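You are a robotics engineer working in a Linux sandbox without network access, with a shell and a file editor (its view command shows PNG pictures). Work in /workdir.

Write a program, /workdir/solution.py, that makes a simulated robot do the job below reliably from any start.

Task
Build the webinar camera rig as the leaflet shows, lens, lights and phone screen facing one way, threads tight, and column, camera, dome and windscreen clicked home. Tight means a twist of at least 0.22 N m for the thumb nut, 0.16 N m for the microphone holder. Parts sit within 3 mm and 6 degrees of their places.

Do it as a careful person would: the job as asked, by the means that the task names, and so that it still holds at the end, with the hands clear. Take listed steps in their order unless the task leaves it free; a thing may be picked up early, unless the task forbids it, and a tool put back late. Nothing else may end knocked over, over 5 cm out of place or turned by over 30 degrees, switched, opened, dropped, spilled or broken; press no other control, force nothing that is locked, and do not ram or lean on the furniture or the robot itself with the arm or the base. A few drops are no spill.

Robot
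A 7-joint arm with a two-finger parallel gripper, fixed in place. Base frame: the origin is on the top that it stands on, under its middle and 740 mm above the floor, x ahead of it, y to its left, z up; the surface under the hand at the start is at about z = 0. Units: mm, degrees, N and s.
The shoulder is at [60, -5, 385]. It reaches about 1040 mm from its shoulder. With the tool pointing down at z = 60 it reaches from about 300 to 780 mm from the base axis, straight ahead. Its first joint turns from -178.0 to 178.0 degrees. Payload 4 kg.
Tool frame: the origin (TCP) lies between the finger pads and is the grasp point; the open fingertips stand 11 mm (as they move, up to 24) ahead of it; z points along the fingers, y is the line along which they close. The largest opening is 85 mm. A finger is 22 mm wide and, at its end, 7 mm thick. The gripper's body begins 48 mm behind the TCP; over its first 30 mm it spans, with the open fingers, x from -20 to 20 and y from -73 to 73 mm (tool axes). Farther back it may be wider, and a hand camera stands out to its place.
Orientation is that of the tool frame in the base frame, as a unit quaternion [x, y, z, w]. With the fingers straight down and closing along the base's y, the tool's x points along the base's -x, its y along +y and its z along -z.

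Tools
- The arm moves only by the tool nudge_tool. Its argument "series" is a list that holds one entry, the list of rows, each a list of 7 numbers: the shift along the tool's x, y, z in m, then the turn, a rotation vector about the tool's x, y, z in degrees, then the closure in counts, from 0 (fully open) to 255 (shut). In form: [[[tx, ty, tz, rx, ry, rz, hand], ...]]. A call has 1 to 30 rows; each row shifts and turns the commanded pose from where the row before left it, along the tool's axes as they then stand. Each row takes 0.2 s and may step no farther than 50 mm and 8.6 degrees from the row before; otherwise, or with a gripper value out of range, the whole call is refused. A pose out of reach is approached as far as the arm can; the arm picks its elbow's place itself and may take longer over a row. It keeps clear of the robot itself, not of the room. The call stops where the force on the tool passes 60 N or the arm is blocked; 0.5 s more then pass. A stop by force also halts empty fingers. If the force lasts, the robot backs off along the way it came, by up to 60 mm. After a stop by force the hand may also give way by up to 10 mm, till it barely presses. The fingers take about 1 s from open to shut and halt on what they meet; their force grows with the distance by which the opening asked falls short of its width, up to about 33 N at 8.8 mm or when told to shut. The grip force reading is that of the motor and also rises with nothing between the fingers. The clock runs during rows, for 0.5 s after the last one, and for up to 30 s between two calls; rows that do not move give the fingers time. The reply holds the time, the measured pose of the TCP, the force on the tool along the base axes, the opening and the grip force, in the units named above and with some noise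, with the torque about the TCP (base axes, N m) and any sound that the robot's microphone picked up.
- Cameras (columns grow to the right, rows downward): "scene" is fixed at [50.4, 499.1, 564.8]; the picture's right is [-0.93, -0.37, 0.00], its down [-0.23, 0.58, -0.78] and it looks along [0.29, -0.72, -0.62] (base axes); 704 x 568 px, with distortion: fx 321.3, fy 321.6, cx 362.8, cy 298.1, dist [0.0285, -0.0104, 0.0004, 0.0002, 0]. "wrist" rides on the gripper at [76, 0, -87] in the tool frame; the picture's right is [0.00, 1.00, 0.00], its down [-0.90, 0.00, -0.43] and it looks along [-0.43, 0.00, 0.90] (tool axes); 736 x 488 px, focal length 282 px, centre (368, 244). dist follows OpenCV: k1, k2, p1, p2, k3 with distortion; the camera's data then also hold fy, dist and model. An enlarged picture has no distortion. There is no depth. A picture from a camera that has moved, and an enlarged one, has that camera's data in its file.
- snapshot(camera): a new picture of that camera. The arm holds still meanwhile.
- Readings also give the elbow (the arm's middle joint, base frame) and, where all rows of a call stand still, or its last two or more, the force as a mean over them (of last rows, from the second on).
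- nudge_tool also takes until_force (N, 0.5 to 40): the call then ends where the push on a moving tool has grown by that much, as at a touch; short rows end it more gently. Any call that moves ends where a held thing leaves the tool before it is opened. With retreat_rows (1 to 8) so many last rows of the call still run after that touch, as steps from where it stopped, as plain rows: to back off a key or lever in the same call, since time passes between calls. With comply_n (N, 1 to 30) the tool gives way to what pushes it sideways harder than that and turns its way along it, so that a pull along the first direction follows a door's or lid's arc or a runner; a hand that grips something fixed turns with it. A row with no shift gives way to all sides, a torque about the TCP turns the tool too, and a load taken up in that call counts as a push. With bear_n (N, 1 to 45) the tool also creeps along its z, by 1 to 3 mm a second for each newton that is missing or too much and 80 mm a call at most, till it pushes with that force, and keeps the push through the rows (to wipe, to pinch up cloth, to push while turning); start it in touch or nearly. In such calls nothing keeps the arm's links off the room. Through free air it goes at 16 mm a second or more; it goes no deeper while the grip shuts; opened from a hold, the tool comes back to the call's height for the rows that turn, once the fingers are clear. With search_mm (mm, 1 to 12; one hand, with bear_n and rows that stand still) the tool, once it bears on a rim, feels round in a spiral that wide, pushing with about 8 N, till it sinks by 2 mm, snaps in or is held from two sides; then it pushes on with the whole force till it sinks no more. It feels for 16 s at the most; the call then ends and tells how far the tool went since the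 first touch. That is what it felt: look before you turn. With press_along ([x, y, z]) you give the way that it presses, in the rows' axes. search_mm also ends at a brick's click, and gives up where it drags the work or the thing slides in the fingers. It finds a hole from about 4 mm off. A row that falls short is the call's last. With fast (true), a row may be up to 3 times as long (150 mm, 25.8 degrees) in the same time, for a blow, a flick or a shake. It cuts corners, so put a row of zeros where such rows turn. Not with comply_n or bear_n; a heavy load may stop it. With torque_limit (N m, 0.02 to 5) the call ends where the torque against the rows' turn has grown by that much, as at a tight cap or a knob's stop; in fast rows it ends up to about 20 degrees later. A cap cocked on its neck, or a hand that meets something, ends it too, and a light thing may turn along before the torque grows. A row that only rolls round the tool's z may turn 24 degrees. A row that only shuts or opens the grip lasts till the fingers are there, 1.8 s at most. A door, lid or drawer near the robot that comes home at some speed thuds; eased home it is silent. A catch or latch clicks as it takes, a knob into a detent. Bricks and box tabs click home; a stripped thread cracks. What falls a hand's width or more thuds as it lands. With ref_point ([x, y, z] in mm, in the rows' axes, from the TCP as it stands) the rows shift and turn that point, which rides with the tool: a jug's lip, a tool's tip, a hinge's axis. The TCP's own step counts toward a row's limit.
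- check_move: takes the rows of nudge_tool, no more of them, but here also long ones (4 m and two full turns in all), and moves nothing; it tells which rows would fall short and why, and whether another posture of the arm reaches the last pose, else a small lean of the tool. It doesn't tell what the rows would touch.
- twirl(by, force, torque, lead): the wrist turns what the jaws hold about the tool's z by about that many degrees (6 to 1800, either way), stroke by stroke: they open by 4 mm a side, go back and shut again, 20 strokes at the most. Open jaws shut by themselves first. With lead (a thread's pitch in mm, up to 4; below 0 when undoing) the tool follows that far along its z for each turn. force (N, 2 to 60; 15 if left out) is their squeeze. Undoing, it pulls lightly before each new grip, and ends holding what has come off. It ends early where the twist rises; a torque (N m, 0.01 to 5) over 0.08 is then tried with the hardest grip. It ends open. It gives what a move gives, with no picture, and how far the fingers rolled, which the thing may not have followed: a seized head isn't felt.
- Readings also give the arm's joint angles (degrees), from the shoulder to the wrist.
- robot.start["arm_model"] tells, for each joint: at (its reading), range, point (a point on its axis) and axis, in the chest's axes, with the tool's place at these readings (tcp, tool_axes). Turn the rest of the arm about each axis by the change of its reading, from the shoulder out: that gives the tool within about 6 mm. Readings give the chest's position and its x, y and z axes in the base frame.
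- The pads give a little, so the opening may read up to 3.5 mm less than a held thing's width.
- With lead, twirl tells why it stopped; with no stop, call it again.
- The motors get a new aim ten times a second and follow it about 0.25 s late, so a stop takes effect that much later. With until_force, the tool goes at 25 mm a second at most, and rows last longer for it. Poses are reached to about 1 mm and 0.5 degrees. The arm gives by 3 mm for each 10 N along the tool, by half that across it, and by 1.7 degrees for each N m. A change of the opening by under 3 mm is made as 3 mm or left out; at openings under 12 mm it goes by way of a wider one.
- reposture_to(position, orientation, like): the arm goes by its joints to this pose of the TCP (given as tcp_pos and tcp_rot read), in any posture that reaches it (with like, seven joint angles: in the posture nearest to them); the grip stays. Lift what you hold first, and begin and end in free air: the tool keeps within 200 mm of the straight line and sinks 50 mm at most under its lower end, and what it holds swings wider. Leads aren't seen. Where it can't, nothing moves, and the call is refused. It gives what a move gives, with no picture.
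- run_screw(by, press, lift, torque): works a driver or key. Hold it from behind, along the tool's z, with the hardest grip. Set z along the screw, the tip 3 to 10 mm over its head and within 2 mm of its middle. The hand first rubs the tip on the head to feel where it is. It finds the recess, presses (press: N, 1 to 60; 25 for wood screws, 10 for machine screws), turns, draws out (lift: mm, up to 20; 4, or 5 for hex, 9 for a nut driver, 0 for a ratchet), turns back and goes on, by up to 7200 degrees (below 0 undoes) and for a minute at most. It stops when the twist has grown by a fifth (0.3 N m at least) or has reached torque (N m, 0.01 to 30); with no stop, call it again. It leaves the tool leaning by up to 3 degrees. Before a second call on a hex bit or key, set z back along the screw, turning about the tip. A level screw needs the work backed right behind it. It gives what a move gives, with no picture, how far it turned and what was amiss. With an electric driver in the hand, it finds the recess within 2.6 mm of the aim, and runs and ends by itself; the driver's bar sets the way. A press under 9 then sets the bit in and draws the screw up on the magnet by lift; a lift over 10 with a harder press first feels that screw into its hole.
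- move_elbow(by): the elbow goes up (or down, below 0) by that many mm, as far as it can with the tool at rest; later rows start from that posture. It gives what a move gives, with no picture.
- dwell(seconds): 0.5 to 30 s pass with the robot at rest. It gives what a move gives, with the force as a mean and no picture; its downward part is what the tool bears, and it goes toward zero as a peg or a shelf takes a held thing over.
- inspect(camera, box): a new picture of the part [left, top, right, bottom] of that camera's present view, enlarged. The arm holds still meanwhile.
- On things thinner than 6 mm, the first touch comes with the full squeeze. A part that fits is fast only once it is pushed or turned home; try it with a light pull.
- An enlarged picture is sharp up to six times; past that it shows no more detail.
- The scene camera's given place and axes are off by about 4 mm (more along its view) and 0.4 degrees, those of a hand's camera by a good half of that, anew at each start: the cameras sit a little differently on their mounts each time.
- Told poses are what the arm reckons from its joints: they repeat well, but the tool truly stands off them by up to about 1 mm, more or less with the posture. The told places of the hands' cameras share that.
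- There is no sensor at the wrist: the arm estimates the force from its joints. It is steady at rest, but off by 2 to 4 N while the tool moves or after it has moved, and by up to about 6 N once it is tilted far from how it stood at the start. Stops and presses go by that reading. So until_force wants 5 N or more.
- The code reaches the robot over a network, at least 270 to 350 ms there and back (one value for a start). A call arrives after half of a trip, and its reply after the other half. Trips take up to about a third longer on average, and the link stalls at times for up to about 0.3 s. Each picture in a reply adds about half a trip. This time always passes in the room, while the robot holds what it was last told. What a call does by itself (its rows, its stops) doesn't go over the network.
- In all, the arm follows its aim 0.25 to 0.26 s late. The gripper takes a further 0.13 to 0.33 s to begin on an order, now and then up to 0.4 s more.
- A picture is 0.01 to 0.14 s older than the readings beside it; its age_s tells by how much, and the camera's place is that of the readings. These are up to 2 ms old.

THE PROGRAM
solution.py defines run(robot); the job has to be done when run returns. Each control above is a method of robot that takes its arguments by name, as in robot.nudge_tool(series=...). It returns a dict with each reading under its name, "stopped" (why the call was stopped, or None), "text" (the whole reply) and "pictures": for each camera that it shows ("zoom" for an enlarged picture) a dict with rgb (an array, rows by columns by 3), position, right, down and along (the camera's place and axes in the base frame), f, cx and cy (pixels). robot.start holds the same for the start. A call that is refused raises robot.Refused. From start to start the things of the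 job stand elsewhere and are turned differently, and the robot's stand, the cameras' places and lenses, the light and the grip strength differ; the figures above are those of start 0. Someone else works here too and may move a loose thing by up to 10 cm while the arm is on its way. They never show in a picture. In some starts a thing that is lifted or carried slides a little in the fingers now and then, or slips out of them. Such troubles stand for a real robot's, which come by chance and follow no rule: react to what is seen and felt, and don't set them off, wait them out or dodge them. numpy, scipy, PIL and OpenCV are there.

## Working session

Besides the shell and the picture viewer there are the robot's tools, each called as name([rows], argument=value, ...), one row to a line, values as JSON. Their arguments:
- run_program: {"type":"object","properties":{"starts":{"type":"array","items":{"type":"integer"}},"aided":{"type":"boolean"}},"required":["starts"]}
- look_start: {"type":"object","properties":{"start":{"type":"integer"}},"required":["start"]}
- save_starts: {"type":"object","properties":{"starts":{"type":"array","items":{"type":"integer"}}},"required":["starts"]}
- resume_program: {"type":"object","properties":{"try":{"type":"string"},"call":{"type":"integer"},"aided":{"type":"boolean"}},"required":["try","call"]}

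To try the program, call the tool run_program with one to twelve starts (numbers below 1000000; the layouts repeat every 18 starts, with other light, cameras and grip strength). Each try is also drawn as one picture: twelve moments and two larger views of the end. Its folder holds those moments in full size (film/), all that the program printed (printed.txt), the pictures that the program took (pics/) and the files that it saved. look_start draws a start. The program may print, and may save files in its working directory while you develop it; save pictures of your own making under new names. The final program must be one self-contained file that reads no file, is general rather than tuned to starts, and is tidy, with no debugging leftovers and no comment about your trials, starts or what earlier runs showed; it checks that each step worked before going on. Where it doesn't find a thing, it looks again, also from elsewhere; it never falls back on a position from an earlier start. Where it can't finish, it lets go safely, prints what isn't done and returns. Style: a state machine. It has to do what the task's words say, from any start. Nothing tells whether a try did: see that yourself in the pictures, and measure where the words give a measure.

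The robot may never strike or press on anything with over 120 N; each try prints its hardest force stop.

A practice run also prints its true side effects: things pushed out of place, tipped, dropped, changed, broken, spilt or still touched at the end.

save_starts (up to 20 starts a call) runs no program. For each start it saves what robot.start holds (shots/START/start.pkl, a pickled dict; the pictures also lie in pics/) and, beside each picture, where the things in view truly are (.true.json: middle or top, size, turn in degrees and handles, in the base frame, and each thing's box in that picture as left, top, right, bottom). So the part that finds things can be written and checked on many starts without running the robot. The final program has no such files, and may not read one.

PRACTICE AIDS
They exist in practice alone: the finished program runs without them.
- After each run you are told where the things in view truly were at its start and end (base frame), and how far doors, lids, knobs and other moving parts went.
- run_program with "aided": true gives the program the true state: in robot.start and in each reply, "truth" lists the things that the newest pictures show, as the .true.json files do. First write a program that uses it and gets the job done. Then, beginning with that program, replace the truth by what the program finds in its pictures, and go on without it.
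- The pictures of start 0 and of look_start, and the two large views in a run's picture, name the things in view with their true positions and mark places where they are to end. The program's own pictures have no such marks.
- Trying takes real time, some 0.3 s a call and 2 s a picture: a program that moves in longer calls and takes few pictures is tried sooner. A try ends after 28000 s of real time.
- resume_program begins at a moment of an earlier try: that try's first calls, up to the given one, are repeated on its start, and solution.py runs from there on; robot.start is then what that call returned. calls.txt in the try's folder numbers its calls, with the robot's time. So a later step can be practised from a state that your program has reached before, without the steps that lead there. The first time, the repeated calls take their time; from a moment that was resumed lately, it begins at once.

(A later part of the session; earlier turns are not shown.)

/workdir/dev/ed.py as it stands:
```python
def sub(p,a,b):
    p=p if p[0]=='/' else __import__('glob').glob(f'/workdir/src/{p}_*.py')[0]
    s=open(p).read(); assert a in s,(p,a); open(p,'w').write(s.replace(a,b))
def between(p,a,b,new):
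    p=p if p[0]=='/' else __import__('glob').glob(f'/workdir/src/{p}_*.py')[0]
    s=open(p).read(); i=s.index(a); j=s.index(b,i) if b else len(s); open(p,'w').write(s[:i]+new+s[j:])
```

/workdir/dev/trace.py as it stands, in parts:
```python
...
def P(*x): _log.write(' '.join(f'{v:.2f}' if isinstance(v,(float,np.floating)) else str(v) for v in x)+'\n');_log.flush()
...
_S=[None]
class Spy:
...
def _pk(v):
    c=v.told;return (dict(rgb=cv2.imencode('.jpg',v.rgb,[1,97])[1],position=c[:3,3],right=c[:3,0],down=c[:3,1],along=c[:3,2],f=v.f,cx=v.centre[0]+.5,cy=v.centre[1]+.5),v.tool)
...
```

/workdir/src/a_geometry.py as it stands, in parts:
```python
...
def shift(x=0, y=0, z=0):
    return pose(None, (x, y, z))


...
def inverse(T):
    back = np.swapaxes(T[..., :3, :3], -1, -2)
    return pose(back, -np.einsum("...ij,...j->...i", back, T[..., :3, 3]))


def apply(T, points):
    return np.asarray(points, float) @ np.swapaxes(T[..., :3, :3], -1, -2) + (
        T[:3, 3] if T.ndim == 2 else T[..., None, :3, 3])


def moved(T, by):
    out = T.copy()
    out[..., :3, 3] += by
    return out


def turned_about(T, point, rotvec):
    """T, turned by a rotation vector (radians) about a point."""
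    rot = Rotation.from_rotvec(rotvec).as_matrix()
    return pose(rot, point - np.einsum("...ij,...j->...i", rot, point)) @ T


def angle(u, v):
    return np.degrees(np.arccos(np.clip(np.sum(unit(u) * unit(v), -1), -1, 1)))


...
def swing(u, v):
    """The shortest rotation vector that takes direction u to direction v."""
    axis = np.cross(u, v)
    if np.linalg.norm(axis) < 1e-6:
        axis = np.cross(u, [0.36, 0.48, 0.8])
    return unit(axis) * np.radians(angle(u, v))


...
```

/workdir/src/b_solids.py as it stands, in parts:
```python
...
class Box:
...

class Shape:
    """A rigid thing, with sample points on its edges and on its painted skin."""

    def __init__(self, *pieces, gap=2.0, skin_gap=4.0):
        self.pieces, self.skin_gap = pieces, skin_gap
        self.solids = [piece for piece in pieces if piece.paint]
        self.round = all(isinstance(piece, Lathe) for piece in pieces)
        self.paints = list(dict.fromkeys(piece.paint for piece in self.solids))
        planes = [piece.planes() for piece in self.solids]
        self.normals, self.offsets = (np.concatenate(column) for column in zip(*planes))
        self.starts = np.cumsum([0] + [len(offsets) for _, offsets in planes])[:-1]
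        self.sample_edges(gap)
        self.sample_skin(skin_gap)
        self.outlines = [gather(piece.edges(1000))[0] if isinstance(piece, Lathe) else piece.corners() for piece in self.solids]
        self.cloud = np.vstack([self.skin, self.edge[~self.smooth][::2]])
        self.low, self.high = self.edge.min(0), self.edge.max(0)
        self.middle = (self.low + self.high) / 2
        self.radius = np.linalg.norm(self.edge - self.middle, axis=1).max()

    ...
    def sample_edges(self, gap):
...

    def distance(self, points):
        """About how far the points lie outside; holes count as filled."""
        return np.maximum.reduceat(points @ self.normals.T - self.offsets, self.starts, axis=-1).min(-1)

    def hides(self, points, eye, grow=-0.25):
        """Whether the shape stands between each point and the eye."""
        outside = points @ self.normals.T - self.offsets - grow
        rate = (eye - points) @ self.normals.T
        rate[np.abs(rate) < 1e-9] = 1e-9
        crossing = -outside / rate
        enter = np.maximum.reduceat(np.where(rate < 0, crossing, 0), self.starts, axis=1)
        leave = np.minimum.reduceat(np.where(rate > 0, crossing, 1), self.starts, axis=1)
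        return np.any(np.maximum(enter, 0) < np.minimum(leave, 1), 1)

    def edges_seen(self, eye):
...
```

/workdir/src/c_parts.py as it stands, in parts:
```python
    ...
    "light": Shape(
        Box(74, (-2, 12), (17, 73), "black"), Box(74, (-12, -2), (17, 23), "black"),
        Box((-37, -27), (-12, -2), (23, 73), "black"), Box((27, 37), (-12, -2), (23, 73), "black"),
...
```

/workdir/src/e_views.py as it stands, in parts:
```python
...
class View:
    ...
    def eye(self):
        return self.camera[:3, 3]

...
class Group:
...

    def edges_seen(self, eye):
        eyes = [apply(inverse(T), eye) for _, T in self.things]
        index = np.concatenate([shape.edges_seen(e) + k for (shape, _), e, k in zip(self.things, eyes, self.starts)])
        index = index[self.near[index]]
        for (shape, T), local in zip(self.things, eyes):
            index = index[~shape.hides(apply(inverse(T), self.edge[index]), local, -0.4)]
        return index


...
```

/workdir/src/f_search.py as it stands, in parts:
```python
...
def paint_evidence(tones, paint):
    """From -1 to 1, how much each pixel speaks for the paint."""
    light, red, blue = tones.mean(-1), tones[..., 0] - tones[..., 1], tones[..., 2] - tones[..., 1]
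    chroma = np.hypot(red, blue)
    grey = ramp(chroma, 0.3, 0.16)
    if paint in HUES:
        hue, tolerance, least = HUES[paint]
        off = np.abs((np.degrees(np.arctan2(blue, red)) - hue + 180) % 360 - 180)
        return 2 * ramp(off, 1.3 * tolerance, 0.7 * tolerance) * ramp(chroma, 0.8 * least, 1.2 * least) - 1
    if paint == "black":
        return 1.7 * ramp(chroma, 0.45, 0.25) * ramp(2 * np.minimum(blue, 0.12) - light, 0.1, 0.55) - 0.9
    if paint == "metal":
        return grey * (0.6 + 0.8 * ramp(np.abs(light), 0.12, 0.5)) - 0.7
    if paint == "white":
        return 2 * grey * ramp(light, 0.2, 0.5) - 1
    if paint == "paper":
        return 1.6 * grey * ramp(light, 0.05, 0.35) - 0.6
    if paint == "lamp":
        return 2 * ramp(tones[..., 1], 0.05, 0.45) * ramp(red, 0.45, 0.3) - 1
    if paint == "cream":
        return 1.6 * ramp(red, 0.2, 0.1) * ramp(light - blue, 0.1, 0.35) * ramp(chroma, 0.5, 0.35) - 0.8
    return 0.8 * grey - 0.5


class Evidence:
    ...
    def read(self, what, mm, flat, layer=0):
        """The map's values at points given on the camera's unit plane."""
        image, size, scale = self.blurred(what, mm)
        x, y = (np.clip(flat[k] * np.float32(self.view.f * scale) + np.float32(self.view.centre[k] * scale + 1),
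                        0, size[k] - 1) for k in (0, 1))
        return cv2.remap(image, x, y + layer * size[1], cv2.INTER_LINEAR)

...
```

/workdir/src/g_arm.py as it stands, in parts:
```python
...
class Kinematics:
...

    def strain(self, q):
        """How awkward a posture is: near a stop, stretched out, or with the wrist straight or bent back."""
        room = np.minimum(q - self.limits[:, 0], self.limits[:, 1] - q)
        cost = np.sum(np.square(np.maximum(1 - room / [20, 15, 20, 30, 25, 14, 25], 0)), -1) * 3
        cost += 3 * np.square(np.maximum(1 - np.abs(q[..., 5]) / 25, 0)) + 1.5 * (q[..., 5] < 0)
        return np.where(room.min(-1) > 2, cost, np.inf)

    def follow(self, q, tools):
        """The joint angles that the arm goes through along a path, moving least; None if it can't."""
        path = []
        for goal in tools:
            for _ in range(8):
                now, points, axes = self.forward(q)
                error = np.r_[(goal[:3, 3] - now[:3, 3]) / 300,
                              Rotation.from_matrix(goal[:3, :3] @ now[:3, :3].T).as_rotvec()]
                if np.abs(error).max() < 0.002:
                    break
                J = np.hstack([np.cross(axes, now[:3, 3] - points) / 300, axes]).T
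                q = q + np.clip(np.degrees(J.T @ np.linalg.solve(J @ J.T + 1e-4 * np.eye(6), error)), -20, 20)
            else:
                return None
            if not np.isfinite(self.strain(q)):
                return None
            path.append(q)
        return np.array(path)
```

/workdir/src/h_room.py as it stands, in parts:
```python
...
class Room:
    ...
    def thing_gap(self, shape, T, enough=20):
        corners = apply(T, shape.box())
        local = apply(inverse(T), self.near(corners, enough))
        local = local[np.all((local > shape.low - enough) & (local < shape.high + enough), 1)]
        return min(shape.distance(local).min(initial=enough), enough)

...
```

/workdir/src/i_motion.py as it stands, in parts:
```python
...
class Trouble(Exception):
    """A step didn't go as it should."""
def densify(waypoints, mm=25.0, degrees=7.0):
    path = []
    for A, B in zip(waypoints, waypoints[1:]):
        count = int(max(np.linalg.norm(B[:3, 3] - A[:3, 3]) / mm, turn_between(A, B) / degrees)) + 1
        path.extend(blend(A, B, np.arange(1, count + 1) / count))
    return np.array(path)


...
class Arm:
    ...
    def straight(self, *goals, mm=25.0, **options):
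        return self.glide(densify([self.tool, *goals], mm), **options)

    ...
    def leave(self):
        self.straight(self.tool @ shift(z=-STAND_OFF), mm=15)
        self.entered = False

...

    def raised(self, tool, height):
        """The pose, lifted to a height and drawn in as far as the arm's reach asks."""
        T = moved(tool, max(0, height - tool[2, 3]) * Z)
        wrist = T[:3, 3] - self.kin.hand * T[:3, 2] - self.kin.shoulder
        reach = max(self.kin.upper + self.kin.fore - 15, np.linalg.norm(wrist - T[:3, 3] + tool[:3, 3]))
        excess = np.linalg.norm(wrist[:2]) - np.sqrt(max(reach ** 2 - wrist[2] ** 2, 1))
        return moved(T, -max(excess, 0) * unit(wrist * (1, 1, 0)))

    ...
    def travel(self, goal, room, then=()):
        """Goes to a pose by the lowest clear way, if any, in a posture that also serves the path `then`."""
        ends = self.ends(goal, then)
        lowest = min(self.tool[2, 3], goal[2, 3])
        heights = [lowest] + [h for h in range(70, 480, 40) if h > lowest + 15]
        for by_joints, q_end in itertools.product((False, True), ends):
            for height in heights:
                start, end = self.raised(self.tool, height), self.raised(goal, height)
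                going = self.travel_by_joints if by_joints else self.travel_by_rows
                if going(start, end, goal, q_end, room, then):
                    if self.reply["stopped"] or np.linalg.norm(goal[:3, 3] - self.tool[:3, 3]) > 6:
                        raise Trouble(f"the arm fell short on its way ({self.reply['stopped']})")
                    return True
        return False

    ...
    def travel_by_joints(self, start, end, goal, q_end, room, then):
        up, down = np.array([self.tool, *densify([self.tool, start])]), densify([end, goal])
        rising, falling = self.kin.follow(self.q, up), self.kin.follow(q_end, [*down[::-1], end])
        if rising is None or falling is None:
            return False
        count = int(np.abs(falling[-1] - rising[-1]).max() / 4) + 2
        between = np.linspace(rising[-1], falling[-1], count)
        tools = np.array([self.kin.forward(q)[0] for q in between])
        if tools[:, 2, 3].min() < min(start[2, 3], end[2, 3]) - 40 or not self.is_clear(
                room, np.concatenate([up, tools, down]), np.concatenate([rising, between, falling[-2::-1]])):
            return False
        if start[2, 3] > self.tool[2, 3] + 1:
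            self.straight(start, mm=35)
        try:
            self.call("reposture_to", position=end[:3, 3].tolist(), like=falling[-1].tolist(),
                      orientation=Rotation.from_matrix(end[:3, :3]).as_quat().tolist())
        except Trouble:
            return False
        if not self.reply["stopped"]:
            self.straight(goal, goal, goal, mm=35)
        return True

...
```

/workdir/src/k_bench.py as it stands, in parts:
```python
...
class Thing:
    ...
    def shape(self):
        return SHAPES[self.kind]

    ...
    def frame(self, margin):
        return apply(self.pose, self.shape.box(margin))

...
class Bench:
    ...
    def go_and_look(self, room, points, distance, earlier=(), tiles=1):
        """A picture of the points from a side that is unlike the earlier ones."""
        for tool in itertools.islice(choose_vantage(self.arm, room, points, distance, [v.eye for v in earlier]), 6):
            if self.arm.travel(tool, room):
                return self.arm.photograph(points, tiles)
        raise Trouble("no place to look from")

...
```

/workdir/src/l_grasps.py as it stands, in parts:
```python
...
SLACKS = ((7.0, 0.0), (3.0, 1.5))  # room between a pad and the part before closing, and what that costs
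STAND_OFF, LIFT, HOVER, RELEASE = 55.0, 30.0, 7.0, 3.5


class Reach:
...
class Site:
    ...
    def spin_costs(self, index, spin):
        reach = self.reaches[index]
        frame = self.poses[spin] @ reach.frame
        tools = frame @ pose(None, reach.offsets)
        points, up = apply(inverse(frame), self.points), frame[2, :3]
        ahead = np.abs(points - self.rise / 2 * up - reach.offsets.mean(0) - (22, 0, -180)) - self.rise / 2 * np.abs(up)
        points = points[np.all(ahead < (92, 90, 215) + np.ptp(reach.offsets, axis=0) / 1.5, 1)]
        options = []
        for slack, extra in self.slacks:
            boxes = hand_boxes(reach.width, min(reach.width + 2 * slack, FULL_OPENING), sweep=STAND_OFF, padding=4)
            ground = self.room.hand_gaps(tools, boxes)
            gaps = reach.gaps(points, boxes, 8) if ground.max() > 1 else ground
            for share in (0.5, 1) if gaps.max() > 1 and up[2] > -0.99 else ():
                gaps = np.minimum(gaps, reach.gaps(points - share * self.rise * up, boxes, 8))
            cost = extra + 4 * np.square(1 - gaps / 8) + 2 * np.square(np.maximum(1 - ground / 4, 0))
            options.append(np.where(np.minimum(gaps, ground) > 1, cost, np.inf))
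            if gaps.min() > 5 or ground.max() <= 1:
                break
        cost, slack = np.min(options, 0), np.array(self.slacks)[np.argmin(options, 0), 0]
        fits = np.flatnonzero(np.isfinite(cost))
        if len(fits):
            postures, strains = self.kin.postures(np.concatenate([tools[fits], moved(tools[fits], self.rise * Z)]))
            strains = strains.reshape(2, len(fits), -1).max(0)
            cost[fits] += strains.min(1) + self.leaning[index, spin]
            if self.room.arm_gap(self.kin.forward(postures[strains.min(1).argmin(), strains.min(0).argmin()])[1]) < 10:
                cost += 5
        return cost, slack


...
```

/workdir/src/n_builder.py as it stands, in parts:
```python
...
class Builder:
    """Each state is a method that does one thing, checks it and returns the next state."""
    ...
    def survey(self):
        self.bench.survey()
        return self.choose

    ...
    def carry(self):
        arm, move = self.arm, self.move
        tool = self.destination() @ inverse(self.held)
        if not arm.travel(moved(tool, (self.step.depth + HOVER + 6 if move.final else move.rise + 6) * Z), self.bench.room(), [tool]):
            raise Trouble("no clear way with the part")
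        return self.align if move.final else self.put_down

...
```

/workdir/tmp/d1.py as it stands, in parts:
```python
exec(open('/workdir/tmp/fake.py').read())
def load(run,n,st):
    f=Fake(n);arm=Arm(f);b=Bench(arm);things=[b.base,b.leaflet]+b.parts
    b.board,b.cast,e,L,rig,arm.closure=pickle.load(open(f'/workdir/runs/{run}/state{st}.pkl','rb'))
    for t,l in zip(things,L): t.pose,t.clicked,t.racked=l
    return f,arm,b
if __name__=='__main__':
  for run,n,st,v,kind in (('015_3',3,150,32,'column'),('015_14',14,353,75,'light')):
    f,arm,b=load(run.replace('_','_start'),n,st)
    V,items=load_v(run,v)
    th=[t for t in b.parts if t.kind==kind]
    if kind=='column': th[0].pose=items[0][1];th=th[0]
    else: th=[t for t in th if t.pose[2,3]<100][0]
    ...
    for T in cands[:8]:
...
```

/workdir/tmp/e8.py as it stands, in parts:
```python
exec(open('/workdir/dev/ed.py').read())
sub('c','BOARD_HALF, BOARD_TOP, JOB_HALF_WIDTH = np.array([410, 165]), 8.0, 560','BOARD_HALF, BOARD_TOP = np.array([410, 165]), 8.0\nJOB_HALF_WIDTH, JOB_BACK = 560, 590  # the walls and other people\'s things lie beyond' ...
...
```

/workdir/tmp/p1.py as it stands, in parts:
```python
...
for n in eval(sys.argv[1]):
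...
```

View /workdir/tmp/a.jpg

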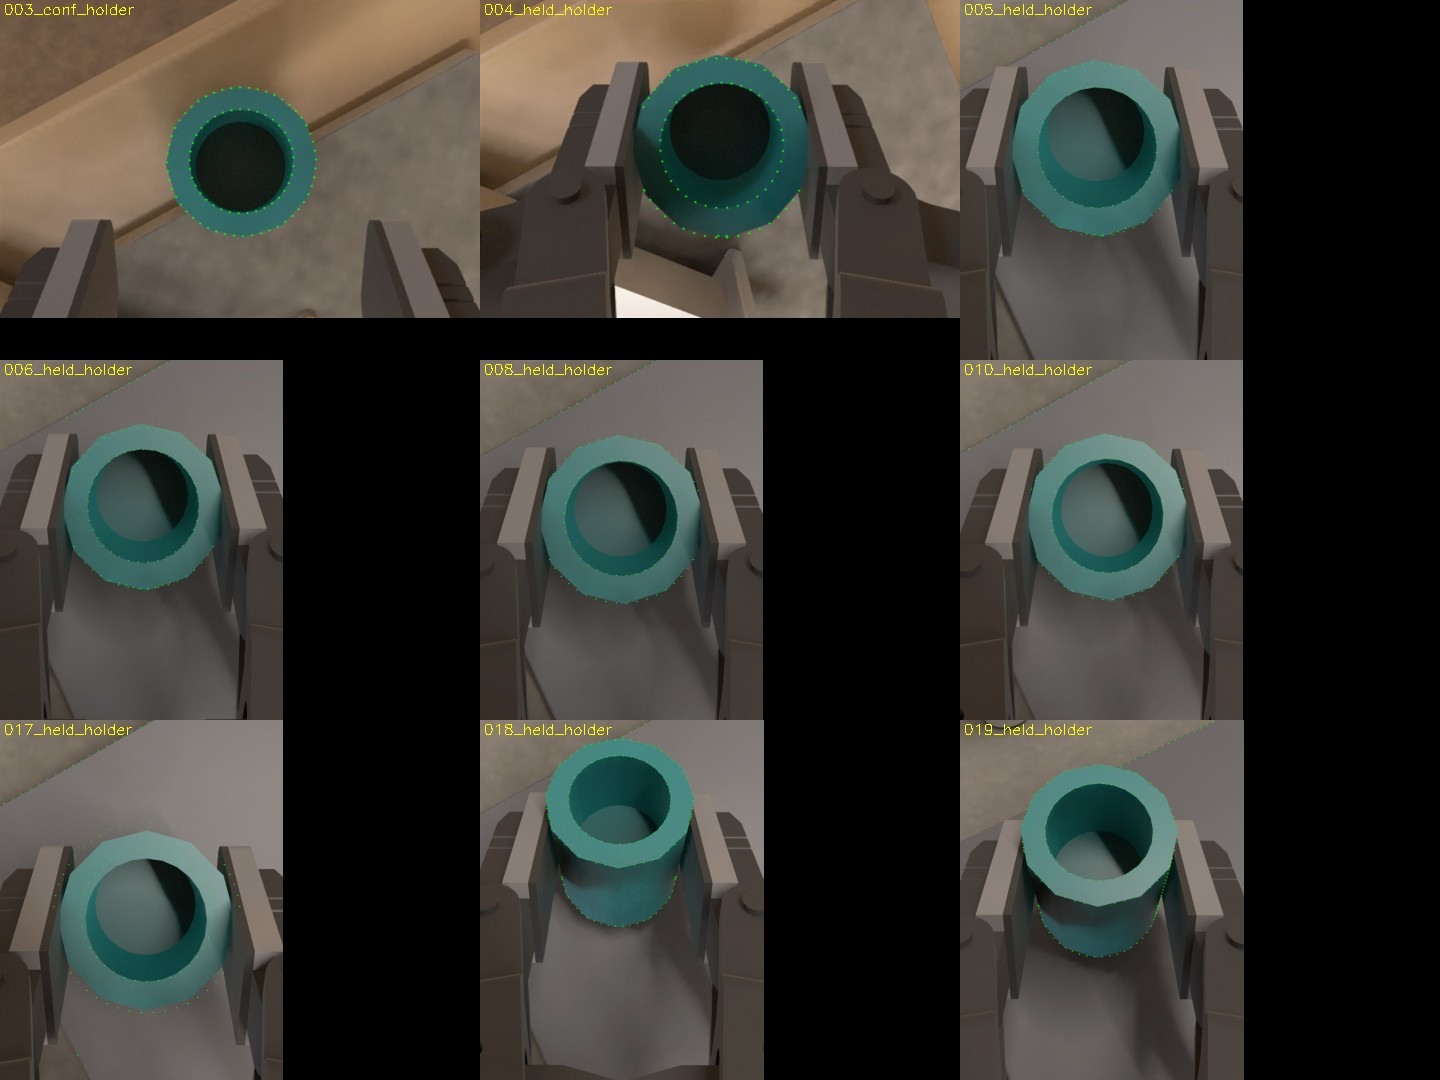

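```bash
cd /workdir; cp -r src tmp/src_015; cat > tmp/e1.py <<'EOF'
exec(open('/workdir/dev/ed.py').read())
sub('b','''class Shape:
    """A rigid thing''','''class Hulls:
    """Convex pieces, each given by the planes that bound it."""

    def __init__(self, pieces):
        planes = [piece.planes() for piece in pieces]
        self.normals, self.offsets = (np.concatenate(column) for column in zip(*planes))
        self.starts = np.cumsum([0] + [len(offsets) for _, offsets in planes])[:-1]

    def distance(self, points):
        return np.maximum.reduceat(points @ self.normals.T - self.offsets, self.starts, axis=-1).min(-1)

    def crossings(self, points, eye, grow):
        """At what share of its way to the eye the line from each point enters and leaves each piece."""
        rate = (eye - points) @ self.normals.T
        rate[np.abs(rate) < 1e-9] = 1e-9
        crossing = (self.offsets + grow - points @ self.normals.T) / rate
        enter = np.maximum.reduceat(np.where(rate < 0, crossing, 0), self.starts, axis=1)
        leave = np.minimum.reduceat(np.where(rate > 0, crossing, 1), self.starts, axis=1)
        return np.maximum(enter, 0), np.minimum(leave, 1)


class Shape:
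    """A rigid thing''')
between('b','''        planes = [piece.planes() for piece in self.solids]''','''        self.sample_edges(gap)''','''        holes = [piece for piece in pieces if not piece.paint]
        self.body, self.holes = Hulls(self.solids), Hulls(holes) if holes else None
''')
between('b','''    def distance(self, points):
        """About how far''','''    def edges_seen''','''    def hides(self, points, eye, grow=-0.25):
        """Whether the shape stands between each point and the eye."""
        enter, leave = self.body.crossings(points, eye, grow)
        blocked = enter < leave
        if self.holes:
            first, last = (share[:, None] for share in self.holes.crossings(points, eye, 0.25))
            blocked &= ~np.any((first <= enter[..., None]) & (last >= leave[..., None]), 2)
        return blocked.any(1)

''')
sub('h','shape.distance(local)','shape.body.distance(local)')
sub('c','''        Box(74, (-2, 12), (17, 73), "black"), Box(74, (-12, -2), (17, 23), "black"),''','''        Box(74, (-2, 12), (23, 73), "black"), Box(74, 24, (17, 23), "foot"),''')
sub('f','if paint == "black":','if paint in ("black", "foot"):')
# motion
sub('g','''    def strain(self, q):
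        """How awkward a posture is: near a stop, stretched out, or with the wrist straight or bent back."""
        room = np.minimum(q - self.limits[:, 0], self.limits[:, 1] - q)
''','''    def play(self, q):
        """How far each joint is from its nearer stop."""
        return np.minimum(q - self.limits[:, 0], self.limits[:, 1] - q)

    def strain(self, q):
        """How awkward a posture is: near a stop, stretched out, or with the wrist straight or bent back."""
        room = self.play(q)
''')
sub('g','''        path = []
        for goal''','''        path, least = [], np.minimum(self.play(q) - 1, 2)
        for goal''')
sub('g','if not np.isfinite(self.strain(q)):','if np.any(self.play(q) < least):')
sub('i','''    def raised(self, tool, height):
        """The pose, lifted to a height and drawn in as far as the arm's reach asks."""
        T = moved(tool, max(0, height - tool[2, 3]) * Z)
''','''    def raised(self, tool, height, righting):
        """The pose, lifted to a height, turned downward by some degrees and drawn in as far as the arm's reach asks."""
        down = swing(tool[:3, 2], -Z) * min(1, righting / (angle(tool[:3, 2], -Z) + 1e-6))
        T = moved(turned_about(tool, tool[:3, 3], down), max(0, height - tool[2, 3]) * Z)
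''')
sub('i','''        for by_joints, q_end in itertools.product((False, True), ends):
            for height in heights:
                start, end = self.raised(self.tool, height), self.raised(goal, height)
''','''        tilt = max(angle(T[:3, 2], -Z) for T in (self.tool, goal))
        rightings = [degrees for degrees in (0, 30, 70) if degrees < tilt + 15]
        for by_joints, righting, q_end in itertools.product((False, True), rightings, ends):
            for height in heights:
                start, end = self.raised(self.tool, height, righting), self.raised(goal, height, righting)
''')
sub('i','''        if start[2, 3] > self.tool[2, 3] + 1:
            self.straight(start, mm=35)''','''        if not np.allclose(start, self.tool):
            self.straight(start, mm=35)''')
sub('l','''            postures, strains = self.kin.postures(np.concatenate([tools[fits], moved(tools[fits], self.rise * Z)]))
            strains = strains.reshape(2, len(fits), -1).max(0)
''','''            tools = tools[fits]
            postures, strains = self.kin.postures(np.concatenate([tools, moved(tools, (self.rise + 6) * Z), tools @ BACK]))
            strains = strains.reshape(3, len(fits), -1).max(0)
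''')
sub('l','''STAND_OFF, LIFT, HOVER, RELEASE = 55.0, 30.0, 7.0, 3.5
''','''STAND_OFF, LIFT, HOVER, RELEASE = 55.0, 30.0, 7.0, 3.5
BACK = shift(z=-STAND_OFF)
''')
for l in 'in': sub(l,'@ shift(z=-STAND_OFF)','@ BACK')
sub('n','self.bench.room(), [tool]):\n            raise Trouble("no clear way with','self.bench.room(), [tool, tool @ BACK]):\n            raise Trouble("no clear way with')
EOF
python3 tmp/e1.py && grep -n "distance(" src/*.py dev/*.py tmp/p1.py | grep -v distanceT; OMP_NUM_THREADS=1 timeout 300 python3 tmp/d1.py | grep -v '^ *\['
```

```text
src/b_solids.py:118:    def distance(self, points):
src/h_room.py:63:        return min(shape.body.distance(local).min(initial=enough), enough)
gap now [3.56]
30
True [372.65 279.74 241.42] 18.068775133579447 0.024968862533569336 3
True [368.92 300.66 238.61] 19.321006699164595 0.02184891700744629 3
True [368.99 258.95 245.12] 16.278589799913863 0.023557186126708984 3
True [340.39 276.19 254.63] 7.13188860956365 0.0264132022857666 3
True [340.53 254.8  255.93] 5.436994362247053 0.025629758834838867 3
True [372.02 325.81 227.26] 28.25826353790523 0.021552562713623047 3
True [358.38 240.8  249.26] 14.012571781645025 0.027159690856933594 3
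True [334.95 327.22 241.77] 20.183817478918908 0.02513599395751953 3
gap now [20.]
0
```

```bash
cd /workdir; cat > dev/collect.py <<'EOF'
def run(robot):
    s=Builder(Spy(robot));_S[0]=s;b=s.bench
    b.survey();out=[]
    try:
        for t in sorted([t for t in b.parts if t.pose is not None and not t.racked],key=lambda t:apply(inverse(b.board),t.middle)[0]):
            room,views=b.room(),[]
            try:
                for _ in range(2): views.append(b.go_and_look(room,t.frame(22),190+t.shape.radius,views))
            except Trouble as e: P(t.kind,e);continue
            out.append((b.parts.index(t),[_pk(v) for v in views]))
    finally:
        pickle.dump((b.board,b.cast,s.arm.mount.error,b.leaflet.pose,[(t.pose,getattr(t,'merit',0)) for t in b.parts],out),open('exam.pkl','wb'))
EOF
cat dev/build.py; cat dev/trace.py dev/collect.py > tmp/tc.py; python3 dev/build.py tmp/tc.py
```

```text
import glob,sys
s=''.join(open(f).read() for f in sorted(glob.glob('/workdir/src/[a-y]_*.py')))
for f in sys.argv[1:]: s+=open(f).read()
open('/workdir/solution.py','w').write(s); compile(s,'s','exec'); print(s.count('\n'),'lines')
2498 lines
```

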